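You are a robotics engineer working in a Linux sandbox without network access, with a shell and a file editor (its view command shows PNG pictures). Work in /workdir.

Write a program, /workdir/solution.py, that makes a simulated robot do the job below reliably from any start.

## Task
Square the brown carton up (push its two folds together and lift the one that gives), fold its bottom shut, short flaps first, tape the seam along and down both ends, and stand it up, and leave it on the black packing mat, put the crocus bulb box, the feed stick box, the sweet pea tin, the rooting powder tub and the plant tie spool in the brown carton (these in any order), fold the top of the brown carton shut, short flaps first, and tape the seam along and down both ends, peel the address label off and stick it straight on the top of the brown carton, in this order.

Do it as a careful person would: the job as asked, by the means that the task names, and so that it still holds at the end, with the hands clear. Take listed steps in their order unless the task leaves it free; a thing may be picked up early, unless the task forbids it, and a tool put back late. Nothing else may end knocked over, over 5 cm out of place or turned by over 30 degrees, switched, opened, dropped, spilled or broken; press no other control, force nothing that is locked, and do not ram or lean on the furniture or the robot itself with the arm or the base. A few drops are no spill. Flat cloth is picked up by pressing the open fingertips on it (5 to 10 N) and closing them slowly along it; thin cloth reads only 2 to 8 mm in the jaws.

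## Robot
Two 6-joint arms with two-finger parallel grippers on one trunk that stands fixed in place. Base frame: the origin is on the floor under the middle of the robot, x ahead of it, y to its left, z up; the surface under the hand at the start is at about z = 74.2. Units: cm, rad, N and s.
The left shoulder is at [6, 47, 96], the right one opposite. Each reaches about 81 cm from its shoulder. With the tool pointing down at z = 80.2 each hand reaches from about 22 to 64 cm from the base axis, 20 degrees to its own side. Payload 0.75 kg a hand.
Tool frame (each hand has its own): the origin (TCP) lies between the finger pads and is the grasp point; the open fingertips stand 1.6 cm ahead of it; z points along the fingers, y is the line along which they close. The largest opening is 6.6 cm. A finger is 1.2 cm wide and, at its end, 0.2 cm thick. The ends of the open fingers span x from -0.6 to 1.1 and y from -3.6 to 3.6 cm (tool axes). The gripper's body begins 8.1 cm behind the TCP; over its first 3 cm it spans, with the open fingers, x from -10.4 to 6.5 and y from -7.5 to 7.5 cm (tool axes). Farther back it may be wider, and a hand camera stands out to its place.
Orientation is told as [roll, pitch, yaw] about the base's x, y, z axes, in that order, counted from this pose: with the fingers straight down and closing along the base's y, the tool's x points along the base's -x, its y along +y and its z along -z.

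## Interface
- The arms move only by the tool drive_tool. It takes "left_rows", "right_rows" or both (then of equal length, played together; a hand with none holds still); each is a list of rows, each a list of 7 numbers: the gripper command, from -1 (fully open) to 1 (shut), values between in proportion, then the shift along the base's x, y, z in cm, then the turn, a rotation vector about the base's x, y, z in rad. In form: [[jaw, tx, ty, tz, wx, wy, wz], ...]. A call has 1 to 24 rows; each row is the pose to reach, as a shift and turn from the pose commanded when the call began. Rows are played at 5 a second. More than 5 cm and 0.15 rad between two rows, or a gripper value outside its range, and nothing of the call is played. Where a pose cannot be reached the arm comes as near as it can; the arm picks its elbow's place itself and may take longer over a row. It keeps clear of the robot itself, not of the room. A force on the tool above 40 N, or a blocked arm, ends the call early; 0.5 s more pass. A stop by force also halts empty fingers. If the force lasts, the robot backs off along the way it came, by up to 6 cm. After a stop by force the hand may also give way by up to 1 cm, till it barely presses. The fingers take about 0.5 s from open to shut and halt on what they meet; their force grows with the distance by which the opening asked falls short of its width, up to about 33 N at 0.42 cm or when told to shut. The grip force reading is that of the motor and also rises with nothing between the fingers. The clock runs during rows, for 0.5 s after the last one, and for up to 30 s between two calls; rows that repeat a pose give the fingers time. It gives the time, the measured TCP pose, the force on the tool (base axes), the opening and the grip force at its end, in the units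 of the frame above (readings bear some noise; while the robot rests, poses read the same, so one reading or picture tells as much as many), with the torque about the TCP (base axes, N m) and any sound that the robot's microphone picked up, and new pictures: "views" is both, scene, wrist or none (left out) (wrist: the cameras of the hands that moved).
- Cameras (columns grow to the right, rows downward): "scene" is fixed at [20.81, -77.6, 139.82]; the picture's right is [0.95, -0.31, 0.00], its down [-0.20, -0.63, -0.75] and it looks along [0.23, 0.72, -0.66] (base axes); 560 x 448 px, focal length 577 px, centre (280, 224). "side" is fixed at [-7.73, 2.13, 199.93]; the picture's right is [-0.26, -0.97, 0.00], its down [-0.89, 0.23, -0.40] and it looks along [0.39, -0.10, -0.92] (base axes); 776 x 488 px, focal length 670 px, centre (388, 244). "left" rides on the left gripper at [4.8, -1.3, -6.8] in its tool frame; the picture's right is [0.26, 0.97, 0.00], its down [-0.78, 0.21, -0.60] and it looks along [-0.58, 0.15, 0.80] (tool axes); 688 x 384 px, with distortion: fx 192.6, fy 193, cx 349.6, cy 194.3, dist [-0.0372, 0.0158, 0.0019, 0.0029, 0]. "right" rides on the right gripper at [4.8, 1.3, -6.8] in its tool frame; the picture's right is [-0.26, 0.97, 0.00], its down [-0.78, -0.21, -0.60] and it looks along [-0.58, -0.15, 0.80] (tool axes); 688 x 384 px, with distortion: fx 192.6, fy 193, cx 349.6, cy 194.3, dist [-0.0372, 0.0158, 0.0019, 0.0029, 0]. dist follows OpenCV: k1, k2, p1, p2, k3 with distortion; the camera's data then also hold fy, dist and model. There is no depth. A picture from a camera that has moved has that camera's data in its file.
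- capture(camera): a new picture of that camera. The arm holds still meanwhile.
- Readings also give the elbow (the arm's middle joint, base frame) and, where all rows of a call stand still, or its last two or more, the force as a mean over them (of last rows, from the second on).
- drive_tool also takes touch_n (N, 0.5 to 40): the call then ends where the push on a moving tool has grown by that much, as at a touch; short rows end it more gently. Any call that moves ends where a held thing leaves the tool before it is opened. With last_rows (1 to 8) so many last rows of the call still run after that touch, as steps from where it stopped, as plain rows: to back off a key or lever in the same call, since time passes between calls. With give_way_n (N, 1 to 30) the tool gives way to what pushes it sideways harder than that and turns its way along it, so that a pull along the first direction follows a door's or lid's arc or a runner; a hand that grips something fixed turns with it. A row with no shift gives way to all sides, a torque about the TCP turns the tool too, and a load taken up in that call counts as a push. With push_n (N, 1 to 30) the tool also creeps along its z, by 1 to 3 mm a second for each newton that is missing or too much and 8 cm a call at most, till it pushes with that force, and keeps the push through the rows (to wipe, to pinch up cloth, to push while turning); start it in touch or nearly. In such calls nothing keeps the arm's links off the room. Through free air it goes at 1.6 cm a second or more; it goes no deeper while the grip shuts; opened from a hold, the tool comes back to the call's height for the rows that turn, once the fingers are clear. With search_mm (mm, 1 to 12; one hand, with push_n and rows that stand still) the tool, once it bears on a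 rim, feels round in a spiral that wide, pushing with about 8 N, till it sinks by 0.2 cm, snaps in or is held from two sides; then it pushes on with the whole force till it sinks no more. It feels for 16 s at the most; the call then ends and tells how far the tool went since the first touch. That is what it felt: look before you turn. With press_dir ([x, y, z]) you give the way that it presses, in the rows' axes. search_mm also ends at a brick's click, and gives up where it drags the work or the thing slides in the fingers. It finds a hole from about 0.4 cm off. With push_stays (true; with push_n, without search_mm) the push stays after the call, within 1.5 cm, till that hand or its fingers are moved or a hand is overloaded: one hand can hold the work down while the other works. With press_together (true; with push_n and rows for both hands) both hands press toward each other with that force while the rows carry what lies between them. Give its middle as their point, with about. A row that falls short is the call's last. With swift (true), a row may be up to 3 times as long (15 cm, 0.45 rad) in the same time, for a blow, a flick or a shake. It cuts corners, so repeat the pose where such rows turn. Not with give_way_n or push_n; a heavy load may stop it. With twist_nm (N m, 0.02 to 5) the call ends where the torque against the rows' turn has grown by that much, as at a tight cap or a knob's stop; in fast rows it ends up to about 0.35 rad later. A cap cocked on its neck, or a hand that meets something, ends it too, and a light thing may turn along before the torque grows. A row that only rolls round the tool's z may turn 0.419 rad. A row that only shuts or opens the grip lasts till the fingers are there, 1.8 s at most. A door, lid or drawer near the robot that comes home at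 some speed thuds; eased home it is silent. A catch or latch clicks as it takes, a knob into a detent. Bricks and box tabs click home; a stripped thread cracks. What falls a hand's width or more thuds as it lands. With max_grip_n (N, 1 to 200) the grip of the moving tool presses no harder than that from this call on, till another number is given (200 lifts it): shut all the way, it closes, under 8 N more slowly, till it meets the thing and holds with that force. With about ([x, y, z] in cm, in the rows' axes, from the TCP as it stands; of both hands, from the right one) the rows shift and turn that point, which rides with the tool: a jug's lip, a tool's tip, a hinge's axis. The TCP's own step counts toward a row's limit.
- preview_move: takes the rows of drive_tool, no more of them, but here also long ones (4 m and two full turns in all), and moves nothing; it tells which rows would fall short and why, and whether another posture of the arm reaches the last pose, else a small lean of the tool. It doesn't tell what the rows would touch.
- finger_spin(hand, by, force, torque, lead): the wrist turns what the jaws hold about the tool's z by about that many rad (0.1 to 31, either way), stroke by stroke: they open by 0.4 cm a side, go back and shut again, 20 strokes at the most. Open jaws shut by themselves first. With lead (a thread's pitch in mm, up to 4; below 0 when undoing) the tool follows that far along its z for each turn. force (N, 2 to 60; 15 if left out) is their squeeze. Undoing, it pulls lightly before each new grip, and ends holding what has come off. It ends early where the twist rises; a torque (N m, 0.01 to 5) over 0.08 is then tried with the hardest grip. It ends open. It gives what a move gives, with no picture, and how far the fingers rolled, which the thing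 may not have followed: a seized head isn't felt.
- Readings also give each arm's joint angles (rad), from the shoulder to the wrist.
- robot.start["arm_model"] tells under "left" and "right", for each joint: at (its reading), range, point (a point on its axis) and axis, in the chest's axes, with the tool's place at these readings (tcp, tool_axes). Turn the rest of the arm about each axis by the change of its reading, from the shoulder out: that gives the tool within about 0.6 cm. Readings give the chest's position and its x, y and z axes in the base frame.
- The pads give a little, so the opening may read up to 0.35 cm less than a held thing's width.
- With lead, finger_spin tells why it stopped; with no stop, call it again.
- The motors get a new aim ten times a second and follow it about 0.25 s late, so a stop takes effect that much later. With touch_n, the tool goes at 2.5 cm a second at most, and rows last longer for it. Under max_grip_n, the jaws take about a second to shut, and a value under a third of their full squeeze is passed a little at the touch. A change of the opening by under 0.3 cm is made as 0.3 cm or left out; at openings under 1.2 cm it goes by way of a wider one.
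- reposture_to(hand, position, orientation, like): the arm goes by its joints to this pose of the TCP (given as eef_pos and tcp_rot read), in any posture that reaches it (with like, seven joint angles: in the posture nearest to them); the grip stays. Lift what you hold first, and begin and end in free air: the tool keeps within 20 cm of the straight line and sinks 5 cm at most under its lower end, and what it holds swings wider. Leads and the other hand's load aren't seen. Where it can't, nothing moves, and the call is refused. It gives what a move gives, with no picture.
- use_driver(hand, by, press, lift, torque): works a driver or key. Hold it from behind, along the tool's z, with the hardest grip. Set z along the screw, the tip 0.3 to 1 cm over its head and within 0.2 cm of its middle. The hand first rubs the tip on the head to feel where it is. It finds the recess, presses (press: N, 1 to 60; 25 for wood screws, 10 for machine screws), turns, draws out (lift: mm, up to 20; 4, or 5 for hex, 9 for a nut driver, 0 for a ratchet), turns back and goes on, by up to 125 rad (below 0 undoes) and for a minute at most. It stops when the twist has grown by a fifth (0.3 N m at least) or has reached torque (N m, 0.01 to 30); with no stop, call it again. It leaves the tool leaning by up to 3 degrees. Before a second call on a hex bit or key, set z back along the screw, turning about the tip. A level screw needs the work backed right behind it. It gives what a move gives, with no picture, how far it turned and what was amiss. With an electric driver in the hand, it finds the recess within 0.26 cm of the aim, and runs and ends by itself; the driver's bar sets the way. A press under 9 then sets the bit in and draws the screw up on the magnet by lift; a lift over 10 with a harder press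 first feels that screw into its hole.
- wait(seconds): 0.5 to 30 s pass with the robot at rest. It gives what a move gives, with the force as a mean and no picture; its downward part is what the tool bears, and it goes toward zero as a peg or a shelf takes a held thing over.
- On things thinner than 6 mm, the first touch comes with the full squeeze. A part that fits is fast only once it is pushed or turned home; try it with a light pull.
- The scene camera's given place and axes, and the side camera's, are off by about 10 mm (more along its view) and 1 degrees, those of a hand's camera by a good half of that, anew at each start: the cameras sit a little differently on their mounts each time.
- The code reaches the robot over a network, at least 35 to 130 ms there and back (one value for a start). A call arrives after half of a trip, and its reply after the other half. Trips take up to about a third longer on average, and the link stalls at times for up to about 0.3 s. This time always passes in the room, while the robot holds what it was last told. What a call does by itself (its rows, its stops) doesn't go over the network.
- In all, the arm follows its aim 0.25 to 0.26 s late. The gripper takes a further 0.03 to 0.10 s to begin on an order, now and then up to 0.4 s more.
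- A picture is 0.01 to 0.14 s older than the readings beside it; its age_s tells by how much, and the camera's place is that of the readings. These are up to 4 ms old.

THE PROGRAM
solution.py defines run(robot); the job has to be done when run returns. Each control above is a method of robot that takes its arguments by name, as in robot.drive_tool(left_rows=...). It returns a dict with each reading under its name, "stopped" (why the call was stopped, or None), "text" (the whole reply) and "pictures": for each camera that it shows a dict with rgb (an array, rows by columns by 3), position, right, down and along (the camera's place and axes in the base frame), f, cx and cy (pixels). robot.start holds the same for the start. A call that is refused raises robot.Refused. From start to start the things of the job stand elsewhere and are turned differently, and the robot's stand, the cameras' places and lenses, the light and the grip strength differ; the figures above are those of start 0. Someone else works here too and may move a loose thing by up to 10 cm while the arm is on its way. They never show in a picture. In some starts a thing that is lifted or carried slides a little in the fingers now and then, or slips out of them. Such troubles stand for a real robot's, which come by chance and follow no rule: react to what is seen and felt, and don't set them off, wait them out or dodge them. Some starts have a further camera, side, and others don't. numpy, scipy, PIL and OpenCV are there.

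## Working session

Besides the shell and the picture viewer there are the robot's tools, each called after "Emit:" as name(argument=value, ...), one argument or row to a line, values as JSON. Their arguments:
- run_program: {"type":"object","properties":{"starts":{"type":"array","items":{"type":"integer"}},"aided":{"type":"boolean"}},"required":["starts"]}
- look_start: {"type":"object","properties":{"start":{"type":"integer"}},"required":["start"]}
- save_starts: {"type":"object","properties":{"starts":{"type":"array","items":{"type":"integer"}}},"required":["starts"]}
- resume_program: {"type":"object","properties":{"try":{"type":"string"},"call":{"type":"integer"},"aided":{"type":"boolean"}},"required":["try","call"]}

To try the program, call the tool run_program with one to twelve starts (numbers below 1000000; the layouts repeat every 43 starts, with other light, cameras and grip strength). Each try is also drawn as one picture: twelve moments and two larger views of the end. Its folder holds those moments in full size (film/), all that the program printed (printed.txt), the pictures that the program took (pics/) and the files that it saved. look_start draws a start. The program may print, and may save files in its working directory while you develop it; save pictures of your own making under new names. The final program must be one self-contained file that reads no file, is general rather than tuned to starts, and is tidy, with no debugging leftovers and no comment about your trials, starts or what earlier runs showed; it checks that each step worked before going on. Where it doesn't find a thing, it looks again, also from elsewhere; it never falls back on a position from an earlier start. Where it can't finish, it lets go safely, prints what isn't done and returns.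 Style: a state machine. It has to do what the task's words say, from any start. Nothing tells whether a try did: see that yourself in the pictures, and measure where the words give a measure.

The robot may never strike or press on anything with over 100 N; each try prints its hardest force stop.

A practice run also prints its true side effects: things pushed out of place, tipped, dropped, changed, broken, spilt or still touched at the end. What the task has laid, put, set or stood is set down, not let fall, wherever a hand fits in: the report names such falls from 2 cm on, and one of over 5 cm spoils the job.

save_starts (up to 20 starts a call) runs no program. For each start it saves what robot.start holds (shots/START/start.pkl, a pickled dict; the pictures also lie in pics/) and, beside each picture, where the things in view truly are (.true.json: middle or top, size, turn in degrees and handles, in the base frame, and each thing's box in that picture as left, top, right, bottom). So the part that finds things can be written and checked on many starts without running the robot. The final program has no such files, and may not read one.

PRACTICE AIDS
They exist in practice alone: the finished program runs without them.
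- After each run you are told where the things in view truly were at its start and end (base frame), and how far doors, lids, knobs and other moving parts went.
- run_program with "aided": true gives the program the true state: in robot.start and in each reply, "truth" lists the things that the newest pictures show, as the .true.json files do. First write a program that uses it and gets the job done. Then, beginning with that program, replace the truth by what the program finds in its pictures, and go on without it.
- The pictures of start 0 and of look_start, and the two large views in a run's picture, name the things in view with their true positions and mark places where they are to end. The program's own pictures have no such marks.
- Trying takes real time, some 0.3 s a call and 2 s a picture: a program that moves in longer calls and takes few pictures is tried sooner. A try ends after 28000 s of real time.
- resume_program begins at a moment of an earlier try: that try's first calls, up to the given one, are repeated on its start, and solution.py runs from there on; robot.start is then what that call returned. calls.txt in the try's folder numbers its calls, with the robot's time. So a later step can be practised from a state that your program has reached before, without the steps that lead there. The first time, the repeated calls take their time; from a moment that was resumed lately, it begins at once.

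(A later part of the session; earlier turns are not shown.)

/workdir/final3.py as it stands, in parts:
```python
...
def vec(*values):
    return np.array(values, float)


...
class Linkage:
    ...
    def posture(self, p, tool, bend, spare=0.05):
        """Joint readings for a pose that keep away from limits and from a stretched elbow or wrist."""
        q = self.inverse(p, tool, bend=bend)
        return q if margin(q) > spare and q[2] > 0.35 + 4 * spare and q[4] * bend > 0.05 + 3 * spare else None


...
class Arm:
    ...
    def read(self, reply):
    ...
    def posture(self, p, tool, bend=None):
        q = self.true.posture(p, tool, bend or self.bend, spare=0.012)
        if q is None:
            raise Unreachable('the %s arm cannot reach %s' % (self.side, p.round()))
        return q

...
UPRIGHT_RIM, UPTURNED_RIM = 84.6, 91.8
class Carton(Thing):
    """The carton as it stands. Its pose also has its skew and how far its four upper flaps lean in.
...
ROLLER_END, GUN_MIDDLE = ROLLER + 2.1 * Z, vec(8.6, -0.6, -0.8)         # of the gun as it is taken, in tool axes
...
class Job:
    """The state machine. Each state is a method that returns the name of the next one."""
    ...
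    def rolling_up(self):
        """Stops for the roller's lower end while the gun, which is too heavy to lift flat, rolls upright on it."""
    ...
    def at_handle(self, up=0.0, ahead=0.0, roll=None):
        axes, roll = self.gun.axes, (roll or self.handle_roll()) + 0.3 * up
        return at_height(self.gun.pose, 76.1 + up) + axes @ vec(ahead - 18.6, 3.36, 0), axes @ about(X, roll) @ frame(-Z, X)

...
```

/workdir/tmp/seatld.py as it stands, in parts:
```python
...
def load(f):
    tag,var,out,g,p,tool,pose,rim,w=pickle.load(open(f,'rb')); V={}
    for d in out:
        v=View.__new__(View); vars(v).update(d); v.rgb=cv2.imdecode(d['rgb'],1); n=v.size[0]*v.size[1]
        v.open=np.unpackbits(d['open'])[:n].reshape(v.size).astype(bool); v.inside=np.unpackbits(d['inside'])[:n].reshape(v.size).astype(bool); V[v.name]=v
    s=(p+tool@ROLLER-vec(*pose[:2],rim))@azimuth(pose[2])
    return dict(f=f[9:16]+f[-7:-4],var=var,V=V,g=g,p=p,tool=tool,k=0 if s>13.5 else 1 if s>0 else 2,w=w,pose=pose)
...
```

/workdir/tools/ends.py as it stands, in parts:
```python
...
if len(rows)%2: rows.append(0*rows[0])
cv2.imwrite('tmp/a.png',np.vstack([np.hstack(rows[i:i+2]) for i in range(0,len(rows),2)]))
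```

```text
truly, at the start (base frame, cm): brown carton middle [36.6, 0.6, 74.4], turned -88.0 degrees; black packing mat top [43.5, -7.0, 74.2], turned 90.0 degrees; crocus bulb box middle [33.6, 22.5, 76.0], turned 69.0 degrees; brown carton inside top [32.1, 0.5, 82.0], turned -88.0 degrees; feed stick box middle [43.9, 35.5, 75.2], turned -156.0 degrees; sweet pea tin middle [59.5, 16.6, 75.2], turned -67.0 degrees; rooting powder tub middle [48.0, 18.3, 76.0], turned -33.0 degrees; plant tie spool middle [60.7, -6.9, 76.1], turned 139.0 degrees; address label middle [69.5, -22.5, 81.5], turned -81.0 degrees; cream windowsill pot middle [46.0, -74.0, 79.0], turned -75.0 degrees; brown carton left wall middle [36.4, 4.2, 75.0], turned to 2.0 degrees (shut 90.0, open 0.0); brown carton left bottom flap middle [28.0, 3.8, 75.0], turned to 0.0 degrees (shut 90.0, open 0.0); slate windowsill pot middle [45.5, -88.0, 79.0], turned -75.0 degrees; brown carton left top flap middle [44.9, 4.5, 75.0], turned to 0.0 degrees (shut 90.0, open 0.0); hanging planter middle [62.0, 41.0, 121.1], turned 90.0 degrees; terracotta windowsill pot middle [60.0, -74.0, 79.0], turned -75.0 degrees
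truly, at the end (base frame, cm): brown carton middle [45.4, -3.2, 79.4], turned -165.0 degrees; black packing mat top [43.5, -7.0, 74.2], turned 90.0 degrees; address label middle [42.8, 3.8, 84.7], turned -75.0 degrees; brown carton right top flap middle [36.0, 2.3, 83.8], turned to 95.4 degrees (shut 90.0, open 0.0); brown carton front top flap middle [44.4, 0.4, 84.5], turned to 90.3 degrees (shut 90.0, open 0.0); brown carton back top flap middle [41.9, 7.8, 84.5], turned to 90.5 degrees (shut 90.0, open 0.0); brown carton right wall middle [32.3, 1.2, 79.4], turned to 87.9 degrees (shut 90.0, open 0.0); brown carton left top flap middle [50.3, 5.9, 83.8], turned to 94.8 degrees (shut 90.0, open 0.0); brown carton back wall middle [40.9, 11.4, 79.4], turned to 92.1 degrees (shut 90.0, open 0.0); hanging planter middle [62.0, 41.0, 121.1], turned 90.0 degrees; brown carton left wall middle [53.9, 7.1, 79.4], turned to 87.9 degrees (shut 90.0, open 0.0); red tape gun middle [45.4, -35.4, 76.9], turned 29.0 degrees; leaflet middle [77.9, 12.0, 87.3], turned -90.0 degrees
truly, parts that move: brown carton left wall turns from 90 (shut) to 0 (open) degrees: 2 at the start, 2 to 135 on the way, 87.9 at the end; brown carton left bottom flap turns from 90 (shut) to 0 (open) degrees: 0 at the start, 0 to 159.3 on the way, 89.7 at the end; brown carton left top flap turns from 90 (shut) to 0 (open) degrees: 0 at the start, -0.2 to 159.3 on the way, 94.8 at the end; brown carton right wall turns from 90 (shut) to 0 (open) degrees: 2 at the start, 2 to 135 on the way, 87.9 at the end; brown carton back wall turns from 90 (shut) to 0 (open) degrees: 178 at the start, 45 to 178 on the way, 92.1 at the end; brown carton back bottom flap turns from 90 (shut) to 0 (open) degrees: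 0 at the start, -2.7 to 90.5 on the way, 90 at the end; brown carton right top flap turns from 90 (shut) to 0 (open) degrees: -0 at the start, -0 to 159.9 on the way, 95.4 at the end; brown carton back top flap turns from 90 (shut) to 0 (open) degrees: 0 at the start, -69.4 to 90.5 on the way, 90.5 at the end
make_room: the plant tie spool is not where it was

start 160: the program ran to its end; ended at 1772 s after 1085 calls; force stops 0; side effects: none; picture: runs/215_start160/film.png
truly, at the start (base frame, cm): brown carton middle [43.5, 0.5, 74.4], turned -90.0 degrees; black packing mat top [43.5, -7.0, 74.2], turned 90.0 degrees; crocus bulb box middle [33.9, 31.4, 76.0], turned 103.0 degrees; brown carton inside top [39.0, 0.5, 82.0], turned -90.0 degrees; feed stick box middle [61.5, 7.4, 75.3], turned 82.0 degrees; sweet pea tin middle [53.8, 21.5, 75.1], turned -87.0 degrees; rooting powder tub middle [60.6, -4.6, 76.1], turned -166.0 degrees; plant tie spool middle [62.4, 21.8, 76.0], turned -41.0 degrees; address label middle [66.5, -17.0, 81.5], turned -90.0 degrees; cream windowsill pot middle [46.0, -74.0, 79.0], turned -75.0 degrees; slate windowsill pot middle [45.5, -88.0, 79.0], turned -75.0 degrees; hanging planter middle [62.0, 41.0, 121.1], turned 90.0 degrees; terracotta windowsill pot middle [60.0, -74.0, 79.0], turned -75.0 degrees; brown carton left bottom flap middle [35.0, 4.0, 75.0], turned to 0.0 degrees (shut 90.0, open 0.0); brown carton left wall middle [43.5, 4.0, 75.0], turned to 2.0 degrees (shut 90.0, open 0.0); brown carton front bottom flap middle [34.6, 0.5, 74.4], turned to 0.0 degrees (shut 90.0, open 0.0)
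truly, at the end (base frame, cm): brown carton middle [45.3, -3.5, 79.4], turned -165.0 degrees; black packing mat top [43.5, -7.0, 74.2], turned 90.0 degrees; address label middle [43.3, 3.7, 84.7], turned -74.0 degrees; brown carton right top flap middle [35.8, 2.0, 83.9], turned to 93.8 degrees (shut 90.0, open 0.0); brown carton front top flap middle [44.3, 0.2, 84.5], turned to 90.3 degrees (shut 90.0, open 0.0); brown carton back top flap middle [41.6, 7.5, 84.5], turned to 90.4 degrees (shut 90.0, open 0.0); brown carton right wall middle [32.2, 0.9, 79.4], turned to 87.4 degrees (shut 90.0, open 0.0); brown carton back wall middle [40.6, 11.1, 79.4], turned to 92.6 degrees (shut 90.0, open 0.0); brown carton left top flap middle [50.1, 5.6, 83.9], turned to 93.5 degrees (shut 90.0, open 0.0); hanging planter middle [62.0, 41.0, 121.1], turned 90.0 degrees; brown carton left wall middle [53.8, 6.8, 79.4], turned to 87.4 degrees (shut 90.0, open 0.0); red tape gun middle [48.0, -36.4, 76.9], turned 6.0 degrees; leaflet middle [77.9, 12.0, 87.3], turned -90.0 degrees; label feeder middle [69.1, -17.0, 77.7], turned -90.0 degrees
truly, parts that move: brown carton left bottom flap turns from 90 (shut) to 0 (open) degrees: 0 at the start, 0 to 158.5 on the way, 89.7 at the end; brown carton left wall turns from 90 (shut) to 0 (open) degrees: 2 at the start, 2 to 134.7 on the way, 87.4 at the end; brown carton front bottom flap turns from 90 (shut) to 0 (open) degrees: 0 at the start, 0 to 90.4 on the way, 90.3 at the end; brown carton right bottom flap turns from 90 (shut) to 0 (open) degrees: -0 at the start, -0 to 159.7 on the way, 89.7 at the end; brown carton back bottom flap turns from 90 (shut) to 0 (open) degrees: 0 at the start, -3.9 to 90.5 on the way, 90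 at the end; brown carton right wall turns from 90 (shut) to 0 (open) degrees: 2 at the start, 2 to 134.7 on the way, 87.4 at the end; brown carton back wall turns from 90 (shut) to 0 (open) degrees: 178 at the start, 45.3 to 178 on the way, 92.6 at the end; brown carton right top flap turns from 90 (shut) to 0 (open) degrees: -0 at the start, -0 to 158.8 on the way, 93.8 at the end
make_room: the left arm cannot reach [60. -4. 77.]
seal: a long flap seems to have sprung up
seal: the tape does not stick to an end wall
seal: the tape is not cut in one piece

start 161: the program ran to its end; ended at 1297 s after 772 calls; force stops 0; side effects: none; picture: runs/215_start161/film.png
truly, at the start (base frame, cm): brown carton middle [43.5, -4.5, 74.4], turned -90.0 degrees; black packing mat top [43.5, -12.0, 74.2], turned 90.0 degrees; crocus bulb box middle [35.4, 14.1, 76.1], turned 130.0 degrees; brown carton inside top [39.0, -4.5, 82.0], turned -90.0 degrees; feed stick box middle [34.5, 26.4, 75.2], turned 5.0 degrees; sweet pea tin middle [58.1, 20.1, 75.1], turned -106.0 degrees; rooting powder tub middle [45.3, 23.4, 76.0], turned -166.0 degrees; plant tie spool middle [52.3, 12.2, 76.1], turned 2.0 degrees; address label middle [66.5, -22.0, 81.5], turned -90.0 degrees; brown carton front bottom flap middle [34.6, -4.5, 74.4], turned to 0.0 degrees (shut 90.0, open 0.0); brown carton left bottom flap middle [35.0, -1.0, 75.0], turned to 0.0 degrees (shut 90.0, open 0.0); brown carton back bottom flap middle [34.6, -19.5, 75.3], turned to 0.0 degrees (shut 90.0, open 0.0); brown carton left wall middle [43.5, -1.0, 75.0], turned to 2.0 degrees (shut 90.0, open 0.0); brown carton back wall middle [43.5, -19.5, 75.3], turned to 178.0 degrees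 (shut 90.0, open 0.0); brown carton left top flap middle [52.0, -1.0, 75.0], turned to 0.0 degrees (shut 90.0, open 0.0); brown carton front top flap middle [52.4, -4.5, 74.4], turned to 0.0 degrees (shut 90.0, open 0.0)
truly, at the end (base frame, cm): brown carton middle [44.1, -9.1, 79.4], turned -165.0 degrees; address label middle [42.2, -1.9, 84.7], turned -75.0 degrees; brown carton right top flap middle [34.7, -3.4, 83.9], turned to 93.2 degrees (shut 90.0, open 0.0); brown carton front top flap middle [43.2, -5.4, 84.5], turned to 90.3 degrees (shut 90.0, open 0.0); brown carton back top flap middle [40.6, 1.9, 84.5], turned to 90.4 degrees (shut 90.0, open 0.0); brown carton right wall middle [31.1, -4.5, 79.4], turned to 87.5 degrees (shut 90.0, open 0.0); brown carton left top flap middle [49.1, 0.0, 83.8], turned to 95.4 degrees (shut 90.0, open 0.0); brown carton back wall middle [39.6, 5.6, 79.4], turned to 92.5 degrees (shut 90.0, open 0.0); hanging planter middle [62.0, 36.0, 121.1], turned 90.0 degrees; brown carton left wall middle [52.7, 1.1, 79.4], turned to 87.5 degrees (shut 90.0, open 0.0); red tape gun middle [48.0, -41.1, 76.9], turned 4.0 degrees; leaflet middle [77.9, 7.0, 87.3], turned -90.0 degrees; label feeder middle [69.1, -22.0, 77.7], turned -90.0 degrees
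truly, parts that move: brown carton front bottom flap turns from 90 (shut) to 0 (open) degrees: 0 at the start, 0 to 90.4 on the way, 90 at the end; brown carton left bottom flap turns from 90 (shut) to 0 (open) degrees: 0 at the start, 0 to 158 on the way, 89.7 at the end; brown carton back bottom flap turns from 90 (shut) to 0 (open) degrees: 0 at the start, -1 to 90.5 on the way, 90 at the end; brown carton left wall turns from 90 (shut) to 0 (open) degrees: 2 at the start, 2 to 135 on the way, 87.5 at the end; brown carton back wall turns from 90 (shut) to 0 (open) degrees: 178 at the start, 45 to 178 on the way, 92.5 at the end; brown carton left top flap turns from 90 (shut) to 0 (open) degrees: 0 at the start, -1.1 to 160.1 on the way, 95.4 at the end; brown carton front top flap turns from 90 (shut) to 0 (open) degrees: 0 at the start, -74.2 to 90.5 on the way, 90.3 at the end; brown carton back top flap turns from 90 (shut) to 0 (open) degrees: 0 at the start, -69.8 to 90.4 on the way, 90.4 at the end
seal: the tape gun sits askew in the hand
seal: a long flap seems to have sprung up

start 162: the program ran to its end; ended at 1365 s after 818 calls; force stops 0; side effects: none; picture: runs/215_start162/film.png
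truly, at the start (base frame, cm): brown carton middle [32.4, -9.3, 74.4], turned -87.0 degrees; black packing mat top [38.5, -7.0, 74.2], turned 90.0 degrees; crocus bulb box middle [30.0, 32.7, 76.0], turned -86.0 degrees; brown carton inside top [28.0, -9.5, 82.0], turned -87.0 degrees; feed stick box middle [38.9, 23.8, 75.2], turned -78.0 degrees; sweet pea tin middle [48.6, 21.8, 75.1], turned -119.0 degrees; rooting powder tub middle [58.0, 9.4, 76.0], turned 161.0 degrees; plant tie spool middle [54.8, -5.5, 76.2], turned 98.0 degrees; address label middle [58.1, -17.0, 81.5], turned -96.0 degrees; tube plug middle [49.6, 64.4, 74.7], turned -90.0 degrees; brown carton back wall middle [33.2, -24.3, 75.3], turned to 178.0 degrees (shut 90.0, open 0.0); brown carton left wall middle [32.3, -5.8, 75.0], turned to 2.0 degrees (shut 90.0, open 0.0); brown carton back bottom flap middle [24.3, -24.7, 75.3], turned to 0.0 degrees (shut 90.0, open 0.0); brown carton front bottom flap middle [23.6, -9.8, 74.4], turned to 0.0 degrees (shut 90.0, open 0.0); brown carton left bottom flap middle [23.8, -6.2, 75.0], turned to 0.0 degrees (shut 90.0, open 0.0); brown carton back top flap middle [42.0, -23.9, 75.3], turned to 0.0 degrees (shut 90.0, open 0.0)
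truly, at the end (base frame, cm): brown carton middle [42.5, -3.2, 79.4], turned -165.0 degrees; black packing mat top [38.5, -7.0, 74.2], turned 90.0 degrees; address label middle [40.5, 3.3, 84.7], turned -75.0 degrees; brown carton right top flap middle [33.0, 2.3, 83.9], turned to 92.9 degrees (shut 90.0, open 0.0); brown carton front top flap middle [41.5, 0.5, 84.5], turned to 90.3 degrees (shut 90.0, open 0.0); brown carton back top flap middle [38.8, 7.7, 84.5], turned to 90.3 degrees (shut 90.0, open 0.0); brown carton right wall middle [29.3, 1.1, 79.4], turned to 87.5 degrees (shut 90.0, open 0.0); brown carton left top flap middle [47.3, 5.9, 83.9], turned to 92.8 degrees (shut 90.0, open 0.0); brown carton back wall middle [37.8, 11.4, 79.4], turned to 92.5 degrees (shut 90.0, open 0.0); brown carton left wall middle [50.9, 7.1, 79.4], turned to 87.5 degrees (shut 90.0, open 0.0); hanging planter middle [57.0, 41.0, 121.1], turned 90.0 degrees; label feeder middle [60.7, -17.3, 77.7], turned -96.0 degrees; red tape gun middle [52.7, -33.7, 76.9], turned -15.0 degrees
truly, parts that move: brown carton back wall turns from 90 (shut) to 0 (open) degrees: 178 at the start, 45.5 to 178 on the way, 92.5 at the end; brown carton left wall turns from 90 (shut) to 0 (open) degrees: 2 at the start, 2 to 134.5 on the way, 87.5 at the end; brown carton back bottom flap turns from 90 (shut) to 0 (open) degrees: 0 at the start, -2.6 to 90.5 on the way, 90 at the end; brown carton front bottom flap turns from 90 (shut) to 0 (open) degrees: 0 at the start, 0 to 90.4 on the way, 90 at the end; brown carton left bottom flap turns from 90 (shut) to 0 (open) degrees: 0 at the start, 0 to 157.1 on the way, 89.7 at the end; brown carton back top flap turns from 90 (shut) to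 0 (open) degrees: 0 at the start, -71.1 to 90.4 on the way, 90.3 at the end; brown carton front top flap turns from 90 (shut) to 0 (open) degrees: 0 at the start, -70.4 to 90.4 on the way, 90.3 at the end; brown carton left top flap turns from 90 (shut) to 0 (open) degrees: 0 at the start, -0.4 to 156.4 on the way, 92.8 at the end
pack: the feed stick box has moved
pack: the feed stick box has moved

start 163: the program ran to its end; ended at 1112 s after 668 calls; force stops 0; side effects: none; picture: runs/215_start163/film.png
truly, at the start (base frame, cm): brown carton middle [38.5, -4.5, 74.4], turned -90.0 degrees; black packing mat top [38.5, -12.0, 74.2], turned 90.0 degrees; crocus bulb box middle [47.8, 15.9, 76.0], turned -87.0 degrees; brown carton inside top [34.0, -4.5, 82.0], turned -90.0 degrees; feed stick box middle [40.0, 17.5, 75.2], turned -87.0 degrees; sweet pea tin middle [57.5, 18.7, 75.1], turned -173.0 degrees; rooting powder tub middle [58.9, -5.6, 76.0], turned -40.0 degrees; plant tie spool middle [57.2, 5.2, 76.0], turned 129.0 degrees; address label middle [61.5, -22.0, 81.5], turned -90.0 degrees; brown carton back wall middle [38.5, -19.5, 75.3], turned to 178.0 degrees (shut 90.0, open 0.0); brown carton back bottom flap middle [29.6, -19.5, 75.3], turned to 0.0 degrees (shut 90.0, open 0.0); brown carton back top flap middle [47.4, -19.5, 75.3], turned to 0.0 degrees (shut 90.0, open 0.0); brown carton front bottom flap middle [29.6, -4.5, 74.4], turned to 0.0 degrees (shut 90.0, open 0.0); brown carton left wall middle [38.5, -1.0, 75.0], turned to 2.0 degrees (shut 90.0, open 0.0); brown carton front top flap middle [47.4, -4.5, 74.4], turned to 0.0 degrees (shut 90.0, open 0.0); brown carton left bottom flap middle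 [30.0, -1.0, 75.0], turned to 0.0 degrees (shut 90.0, open 0.0)
truly, at the end (base frame, cm): brown carton middle [42.7, -8.2, 79.4], turned -165.0 degrees; black packing mat top [38.5, -12.0, 74.2], turned 90.0 degrees; address label middle [40.3, -1.0, 84.7], turned -75.0 degrees; brown carton right top flap middle [33.2, -2.7, 83.8], turned to 94.3 degrees (shut 90.0, open 0.0); brown carton front top flap middle [41.7, -4.5, 84.5], turned to 90.3 degrees (shut 90.0, open 0.0); brown carton back top flap middle [39.1, 2.8, 84.5], turned to 90.4 degrees (shut 90.0, open 0.0); brown carton right wall middle [29.6, -3.8, 79.4], turned to 87.5 degrees (shut 90.0, open 0.0); brown carton back wall middle [38.1, 6.4, 79.4], turned to 92.5 degrees (shut 90.0, open 0.0); brown carton left top flap middle [47.5, 0.9, 83.9], turned to 93.7 degrees (shut 90.0, open 0.0); brown carton left wall middle [51.2, 2.1, 79.4], turned to 87.5 degrees (shut 90.0, open 0.0); hanging planter middle [57.0, 36.0, 121.1], turned 90.0 degrees; red tape gun middle [42.9, -40.9, 76.9], turned 4.0 degrees; label feeder middle [64.1, -22.0, 77.7], turned -90.0 degrees
truly, parts that move: brown carton back wall turns from 90 (shut) to 0 (open) degrees: 178 at the start, 45 to 178 on the way, 92.5 at the end; brown carton back bottom flap turns from 90 (shut) to 0 (open) degrees: 0 at the start, -2.1 to 90.5 on the way, 90 at the end; brown carton back top flap turns from 90 (shut) to 0 (open) degrees: 0 at the start, -73.6 to 90.4 on the way, 90.4 at the end; brown carton front bottom flap turns from 90 (shut) to 0 (open) degrees: 0 at the start, 0 to 90.5 on the way, 90 at the end; brown carton left wall turns from 90 (shut) to 0 (open) degrees: 2 at the start, 2 to 135 on the way, 87.5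 at the end; brown carton front top flap turns from 90 (shut) to 0 (open) degrees: 0 at the start, -73.3 to 90.4 on the way, 90.3 at the end; brown carton left bottom flap turns from 90 (shut) to 0 (open) degrees: 0 at the start, 0 to 160.7 on the way, 89.7 at the end; brown carton left top flap turns from 90 (shut) to 0 (open) degrees: 0 at the start, -0.3 to 156.9 on the way, 93.7 at the end

start 164: the program ran to its end; ended at 1827 s after 1085 calls; force stops 0; side effects: none; picture: runs/215_start164/film.png
truly, at the start (base frame, cm): brown carton middle [38.5, -9.5, 74.4], turned -90.0 degrees; black packing mat top [38.5, -17.0, 74.2], turned 90.0 degrees; crocus bulb box middle [28.7, 16.4, 76.0], turned 95.0 degrees; brown carton inside top [34.0, -9.5, 82.0], turned -90.0 degrees; feed stick box middle [40.2, 19.4, 75.2], turned 121.0 degrees; sweet pea tin middle [56.1, 15.5, 75.1], turned 17.0 degrees; rooting powder tub middle [38.5, 8.1, 76.0], turned 107.0 degrees; plant tie spool middle [52.1, 7.9, 76.0], turned 3.0 degrees; address label middle [61.5, -27.0, 81.5], turned -90.0 degrees; brown carton left bottom flap middle [30.0, -6.0, 75.0], turned to 0.0 degrees (shut 90.0, open 0.0); brown carton front bottom flap middle [29.6, -9.5, 74.4], turned to 0.0 degrees (shut 90.0, open 0.0); brown carton left wall middle [38.5, -6.0, 75.0], turned to 2.0 degrees (shut 90.0, open 0.0); brown carton back bottom flap middle [29.6, -24.5, 75.3], turned to 0.0 degrees (shut 90.0, open 0.0); brown carton back wall middle [38.5, -24.5, 75.3], turned to 178.0 degrees (shut 90.0, open 0.0); hanging planter middle [57.0, 31.0, 121.1], turned 90.0 degrees; brown carton left top flap middle [47.0, -6.0, 75.0], turned to 0.0 degrees (shut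 90.0, open 0.0)
truly, at the end (base frame, cm): brown carton middle [41.7, -14.2, 79.4], turned -165.0 degrees; black packing mat top [38.5, -17.0, 74.2], turned 90.0 degrees; address label middle [39.5, -7.0, 84.7], turned -75.0 degrees; brown carton right top flap middle [32.3, -8.5, 83.8], turned to 94.4 degrees (shut 90.0, open 0.0); brown carton front top flap middle [40.7, -10.5, 84.5], turned to 90.4 degrees (shut 90.0, open 0.0); brown carton back top flap middle [38.2, -3.2, 84.5], turned to 90.3 degrees (shut 90.0, open 0.0); brown carton right wall middle [28.6, -9.6, 79.4], turned to 87.4 degrees (shut 90.0, open 0.0); brown carton left top flap middle [46.6, -5.1, 83.8], turned to 95.3 degrees (shut 90.0, open 0.0); brown carton back wall middle [37.2, 0.5, 79.4], turned to 92.6 degrees (shut 90.0, open 0.0); brown carton left wall middle [50.3, -4.0, 79.4], turned to 87.4 degrees (shut 90.0, open 0.0); hanging planter middle [57.0, 31.0, 121.1], turned 90.0 degrees; red tape gun middle [42.4, -45.1, 76.9], turned 3.0 degrees; label feeder middle [64.1, -27.0, 77.7], turned -90.0 degrees
truly, parts that move: brown carton left bottom flap turns from 90 (shut) to 0 (open) degrees: 0 at the start, 0 to 162.6 on the way, 89.7 at the end; brown carton front bottom flap turns from 90 (shut) to 0 (open) degrees: 0 at the start, 0 to 90.5 on the way, 90 at the end; brown carton left wall turns from 90 (shut) to 0 (open) degrees: 2 at the start, 2 to 135 on the way, 87.4 at the end; brown carton back bottom flap turns from 90 (shut) to 0 (open) degrees: 0 at the start, -1.5 to 90.5 on the way, 90 at the end; brown carton back wall turns from 90 (shut) to 0 (open) degrees: 178 at the start, 45 to 178 on the way, 92.6 at the end; brown carton left top flap turns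 from 90 (shut) to 0 (open) degrees: 0 at the start, -0.2 to 160 on the way, 95.3 at the end; brown carton right bottom flap turns from 90 (shut) to 0 (open) degrees: -0 at the start, -0 to 157.9 on the way, 89.7 at the end; brown carton right wall turns from 90 (shut) to 0 (open) degrees: 2 at the start, 2 to 135 on the way, 87.4 at the end
seal: the tape gun sits askew in the hand
pack: the feed stick box has moved
seal: an arm was stopped (out of reach)
seal: the tape gun sits askew in the hand
seal: the tape gun sits askew in the hand
seal: the tape gun sits askew in the hand
```

```bash
cd /workdir; python3 - <<'EOF'
import glob,re,cv2,numpy as np
for s in (153,158,164):
    L=open('runs/215_start%d/calls.txt'%s).read().splitlines()
    print(s,len(L)); print('\n'.join(l[:150] for l in L[:3]))
    break
EOF
ls runs/215_start153/pics | grep png | tr '\n' ' ' | cut -c1-2500; echo; ls runs/215_start158/pics | grep png | tr '\n' ' '| cut -c1-3500
```

```text
153 930
1 0.8 s reposture_to
2 1.7 s reposture_to
3 3.3 s drive_tool
000_left.png 000_right.png 000_scene.png 000_side.png 004_left.png 005_right.png 008_left.png 009_right.png 011_left.png 012_right.png 015_left.png 016_right.png 018_left.png 019_right.png 022_left.png 023_right.png 025_left.png 026_right.png 029_left.png 030_right.png 031_scene.png 032_side.png 035_left.png 036_right.png 037_scene.png 038_side.png 089_left.png 090_right.png 091_scene.png 092_side.png 108_left.png 109_right.png 110_scene.png 111_side.png 123_left.png 124_right.png 125_scene.png 126_side.png 138_left.png 139_right.png 140_scene.png 141_side.png 170_right.png 171_scene.png 172_side.png 176_right.png 189_left.png 208_left.png 242_right.png 243_scene.png 256_left.png 257_right.png 258_scene.png 259_side.png 261_left.png 262_right.png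 263_scene.png 264_side.png 275_left.png 276_right.png 277_scene.png 278_side.png 286_left.png 287_right.png 288_scene.png 289_side.png 300_left.png 301_right.png 302_scene.png 303_side.png 306_left.png 323_left.png 324_right.png 325_scene.png 326_side.png 329_right.png 346_left.png 362_left.png 363_right.png 364_scene.png 365_side.png 368_right.png 387_left.png 388_scene.png 389_right.png 390_side.png 402_left.png 403_right.png 404_scene.png 405_side.png 408_right.png 426_left.png 427_right.png 428_scene.png 429_side.png 432_right.png 452_left.png 466_left.png 467_right.png 468_scene.png 469_side.png 472_right.png 491_left.png 505_left.png 506_right.png 507_scene.png 508_side.png 511_right.png 522_left.png 523_right.png 524_scene.png 525_side.png 528_right.png 540_left.png 556_left.png 557_right.png 558_scene.png 559_side.png 562_right.png 580_left.png 581_right.png 582_scene.png 583_side.png 593_left.png 594_right.png 595_scene.png 596_side.png 606_left.png 607_right.png 608_scene.png 609_side.png 635_right.png 636_scene.png 637_side.png 652_left.png 653_right.png 654_scene.png 655_side.png 681_right.png 682_scene.png 683_side.png 698_left.png 699_right.png 700_scene.png 701_side.png 727_right.png 728_scene.png 729_side.png 744_left.png 745_right.png 746_scene.png 747_side.png 773_right.png 774_scene.png 775_side.png 790_left.png 791_right.png 792_scene.png 793_side.png 819_right.png 820_scene.png 821_side.png 836_left.png 837_right.png 838_scene.png 839_side.png 865_right.png 866_scene.png 867_side.png 882_left.png 883_right.png 884_scene.png 885_side.png 911_right.png 912_scene.png 913_side.png 928_left.png 929_right.png 930_scene.png 931_side.png 957_right.png 958_scene.png 959_side.png 

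000_left.png 000_right.png 000_scene.png 000_side.png 005_left.png 006_right.png 008_left.png 009_right.png 012_left.png 013_right.png 015_left.png 016_right.png 019_left.png 020_right.png 022_left.png 023_right.png 026_left.png 027_right.png 029_left.png 030_right.png 031_scene.png 032_side.png 036_left.png 055_right.png 076_left.png 096_left.png 097_right.png 098_scene.png 099_side.png 1007_right.png 1014_left.png 1015_right.png 1016_scene.png 1017_side.png 1043_right.png 1044_scene.png 1045_side.png 1049_right.png 1062_left.png 1076_right.png 1083_left.png 1084_right.png 1085_scene.png 1086_side.png 1112_right.png 1113_scene.png 1114_side.png 1118_right.png 1131_left.png 1145_right.png 141_left.png 142_right.png 143_scene.png 144_side.png 158_left.png 159_right.png 160_scene.png 161_side.png 172_left.png 173_right.png 174_scene.png 175_side.png 186_left.png 187_right.png 188_scene.png 189_side.png 217_right.png 218_scene.png 219_side.png 223_right.png 237_left.png 254_left.png 288_right.png 293_left.png 294_right.png 295_scene.png 296_side.png 298_left.png 299_right.png 300_scene.png 301_side.png 312_left.png 313_right.png 314_scene.png 315_side.png 323_left.png 324_right.png 325_scene.png 326_side.png 337_left.png 338_right.png 339_scene.png 340_side.png 343_left.png 356_left.png 357_right.png 358_scene.png 359_side.png 362_right.png 381_left.png 398_left.png 399_right.png 400_scene.png 401_side.png 404_right.png 423_left.png 437_left.png 438_right.png 439_scene.png 440_side.png 443_right.png 462_left.png 477_left.png 478_right.png 479_scene.png 480_side.png 483_right.png 503_left.png 519_left.png 520_right.png 521_scene.png 522_side.png 525_right.png 541_left.png 542_right.png 543_scene.png 544_side.png 554_left.png 555_right.png 556_scene.png 557_side.png 567_left.png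 568_right.png 569_scene.png 570_side.png 596_right.png 597_scene.png 598_side.png 602_right.png 615_left.png 630_right.png 637_left.png 638_right.png 639_scene.png 640_side.png 666_right.png 667_scene.png 668_side.png 672_right.png 685_left.png 708_left.png 724_right.png 731_left.png 732_right.png 733_scene.png 734_side.png 736_left.png 737_right.png 738_scene.png 739_side.png 765_right.png 766_scene.png 767_side.png 771_right.png 784_left.png 798_right.png 806_left.png 807_right.png 808_scene.png 809_side.png 835_right.png 836_scene.png 837_side.png 841_right.png 854_left.png 868_right.png 876_left.png 877_right.png 878_scene.png 879_side.png 905_right.png 906_scene.png 907_side.png 911_right.png 924_left.png 938_right.png 945_left.png 946_right.png 947_scene.png 948_side.png 974_right.png 975_scene.png 976_side.png 980_right.png 993_left.png 
```

View /workdir/runs/215_start153/film.png

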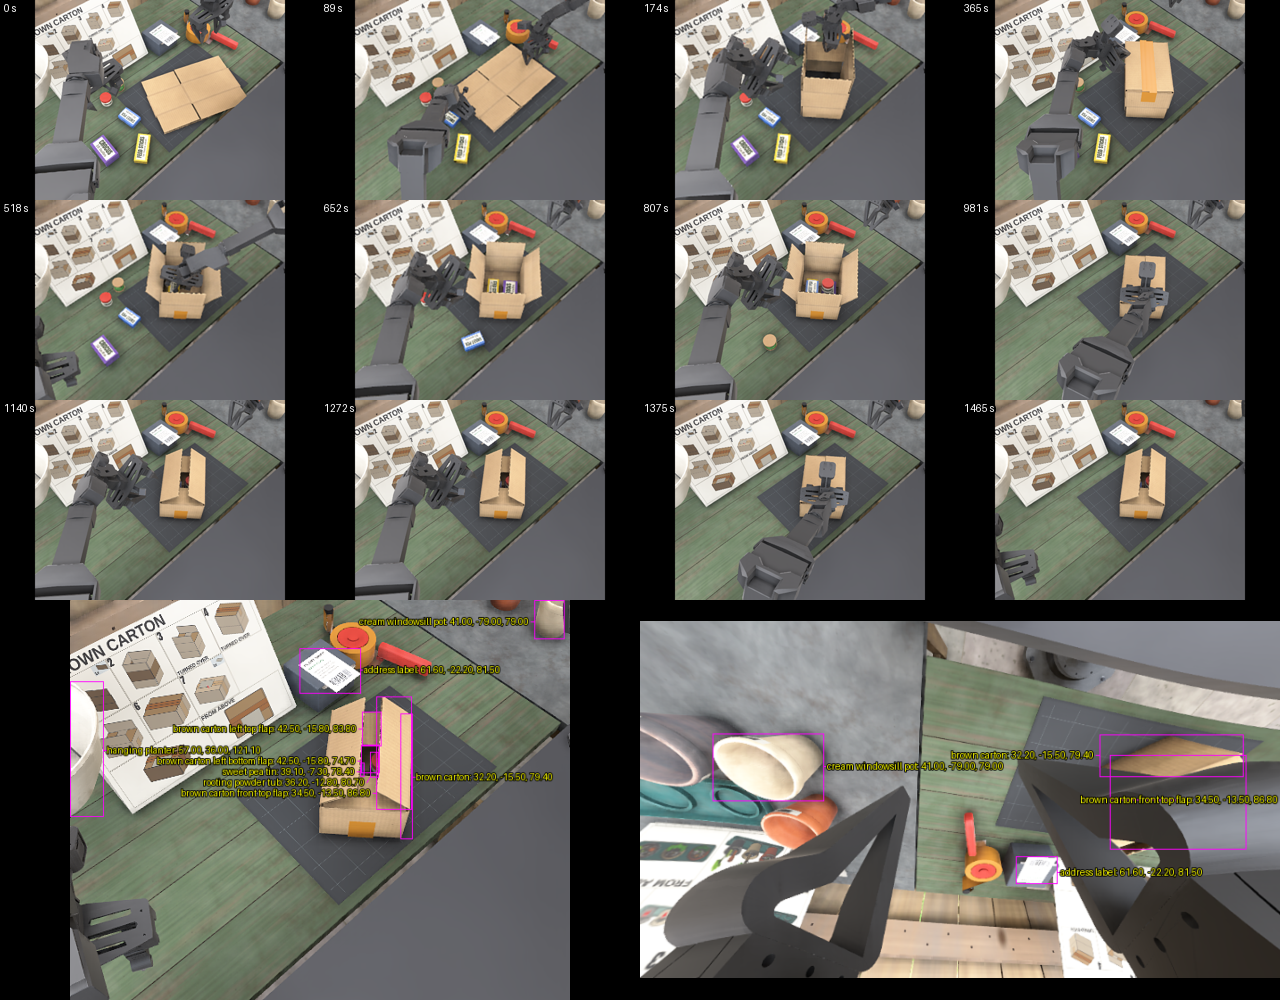

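```bash
cd /workdir; python3 - <<'EOF'
import cv2,numpy as np
def im(s,n,w=460):
    i=cv2.imread('runs/215_start%d/pics/%s.png'%(s,n)); i=cv2.resize(i,(w,int(i.shape[0]*w/i.shape[1]))); i=cv2.copyMakeBorder(i,0,max(0,370-i.shape[0]),0,0,0)[:370]; cv2.putText(i,'%d %s'%(s,n),(5,20),0,0.6,(0,255,0),2); return i
cv2.imwrite('tmp/a.png',np.vstack([np.hstack([im(153,n) for n in ('171_scene','243_scene','258_scene')]),np.hstack([im(153,n) for n in ('176_right','242_right','208_left')])[:260]]))
def crop(s,n):
    i=cv2.imread('runs/215_start%d/pics/%s.png'%(s,n)); i=i[:,120:580]; cv2.putText(i,'%d %s'%(s,n),(5,20),0,0.6,(0,255,0),2); return i.copy()
cv2.imwrite('tmp/b.png',np.vstack([np.hstack([crop(158,n) for n in ('237_left','615_left','685_left')]),np.hstack([crop(158,n) for n in ('784_left','854_left','1062_left')])]))
EOF
sed -n 200,245p runs/215_start153/calls.txt | cut -c1-150 | awk '{printf "%s | ",$0}'
```

```text
200 342.2 s drive_tool | 201 343.6 s drive_tool | 202 350.2 s drive_tool | 203 351.6 s drive_tool | 204 357.0 s drive_tool | 205 359.1 s drive_tool | 206 360.5 s drive_tool | 207 361.7 s drive_tool | 208 362.9 s drive_tool | 209 364.5 s drive_tool | 210 364.6 s capture | 211 365.0 s capture | 212 366.2 s drive_tool | 213 367.0 s drive_tool | 214 368.2 s drive_tool | 215 369.0 s drive_tool | 216 369.8 s drive_tool | 217 371.9 s drive_tool | 218 375.8 s reposture_to | 219 379.9 s drive_tool | 220 380.8 s reposture_to | 221 381.6 s reposture_to | 222 384.8 s drive_tool | 223 384.9 s capture | 224 385.0 s capture | 225 385.1 s capture | 226 385.2 s capture | 227 387.4 s drive_tool | 228 387.5 s capture | 229 387.6 s capture | 230 387.7 s capture | 231 387.9 s capture | 232 393.2 s drive_tool | 233 394.0 s drive_tool | 234 394.8 s drive_tool | 235 397.4 s drive_tool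 | 236 403.0 s drive_tool | 237 407.9 s drive_tool | 238 412.0 s drive_tool | 239 414.6 s drive_tool | 240 418.3 s drive_tool | 241 418.4 s capture | 242 418.5 s capture | 243 418.6 s capture | 244 418.7 s capture | 245 424.6 s drive_tool | 
```

View /workdir/tmp/a.png

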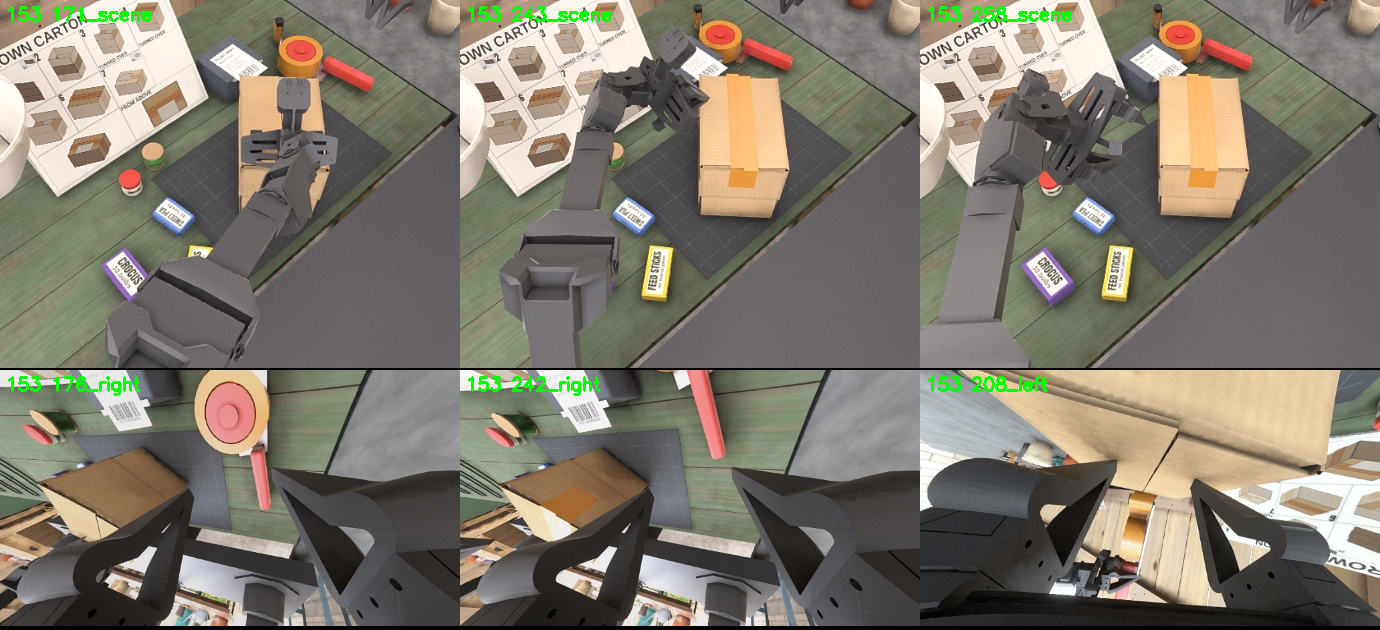

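View /workdir/tmp/b.png

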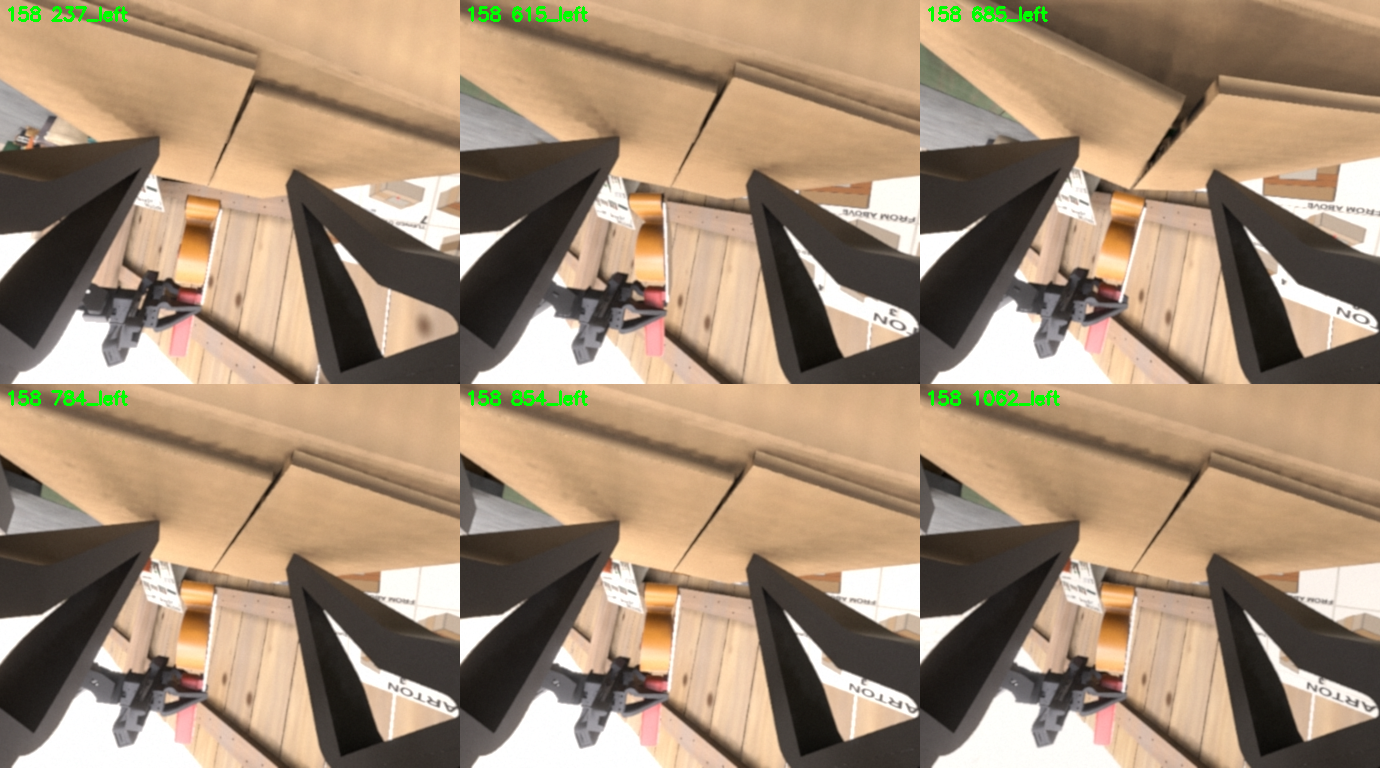

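```bash
cd /workdir; cat > tmp/reach.py <<'EOF'
import pickle,types,glob
exec(open('final3.py').read())
np.set_printoptions(suppress=True,linewidth=200,precision=1)
st=pickle.load(open(sorted(glob.glob('shots/*/start.pkl'))[0],'rb'))
class L: start=st; Refused=Exception
J=Job(L); J.carton=Carton(UPRIGHT_RIM,(38,-10,-45,0,90,90,90,90))
def ok(p,tool): return J.right.true.posture(p,tool,-1,0.012) is not None
for y in (-50,-42,-34):
  for yaw in (-25,-10,5,20,35):
    r={}
    for name in ('hover17','hover15a0','h6','h0','roll','up'):
        xs=[]
        for x in np.arange(44,90,1.):
            J.gun.pose=vec(x,y,yaw)
            try:
                if name=='roll': good=all(ok(p-t@ROLLER_END,t) for p,t in J.rolling_up()[::3])
                elif name=='up': p,t=J.rolling_up()[-1]; good=ok(p+6.7*Z-t@ROLLER_END,t)
                else: good=ok(*J.at_handle(*{'hover17':(17,4),'hover15a0':(15,0),'h6':(6,),'h0':(0,)}[name]))
            except Exception as e: good=False
            if good: xs.append(x)
        r[name]='%s-%s'%(int(min(xs)),int(max(xs))) if xs else '-'
    print(y,yaw,r)
EOF
time python3 tmp/reach.py
```

```text
-50 -25 {'hover17': '44-78', 'hover15a0': '44-83', 'h6': '44-84', 'h0': '44-83', 'roll': '44-79', 'up': '44-84'}
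-50 -10 {'hover17': '44-78', 'hover15a0': '44-83', 'h6': '44-84', 'h0': '44-84', 'roll': '44-80', 'up': '44-84'}
-50 5 {'hover17': '44-78', 'hover15a0': '44-82', 'h6': '44-84', 'h0': '44-84', 'roll': '44-81', 'up': '44-84'}
-50 20 {'hover17': '44-75', 'hover15a0': '44-80', 'h6': '44-82', 'h0': '44-82', 'roll': '44-81', 'up': '44-84'}
-50 35 {'hover17': '44-71', 'hover15a0': '44-75', 'h6': '44-78', 'h0': '44-79', 'roll': '44-80', 'up': '44-84'}
-42 -25 {'hover17': '44-77', 'hover15a0': '44-82', 'h6': '44-83', 'h0': '44-82', 'roll': '44-78', 'up': '44-85'}
-42 -10 {'hover17': '44-78', 'hover15a0': '44-82', 'h6': '44-84', 'h0': '44-84', 'roll': '44-81', 'up': '44-85'}
-42 5 {'hover17': '44-78', 'hover15a0': '44-82', 'h6': '44-84', 'h0': '44-84', 'roll': '44-81', 'up': '44-85'}
-42 20 {'hover17': '44-76', 'hover15a0': '44-81', 'h6': '44-83', 'h0': '44-83', 'roll': '44-82', 'up': '44-85'}
-42 35 {'hover17': '44-73', 'hover15a0': '44-77', 'h6': '44-80', 'h0': '44-80', 'roll': '44-81', 'up': '44-85'}
-34 -25 {'hover17': '44-75', 'hover15a0': '44-80', 'h6': '44-81', 'h0': '44-80', 'roll': '44-76', 'up': '44-85'}
-34 -10 {'hover17': '44-77', 'hover15a0': '44-82', 'h6': '44-83', 'h0': '44-82', 'roll': '44-79', 'up': '44-85'}
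-34 5 {'hover17': '44-77', 'hover15a0': '44-82', 'h6': '44-83', 'h0': '44-83', 'roll': '44-82', 'up': '44-85'}
-34 20 {'hover17': '44-76', 'hover15a0': '44-81', 'h6': '44-82', 'h0': '44-82', 'roll': '44-82', 'up': '44-85'}
-34 35 {'hover17': '44-74', 'hover15a0': '44-78', 'h6': '44-80', 'h0': '44-80', 'roll': '44-82', 'up': '44-85'}
real	0m4.242s
user	0m4.266s
sys	0m0.116s
```

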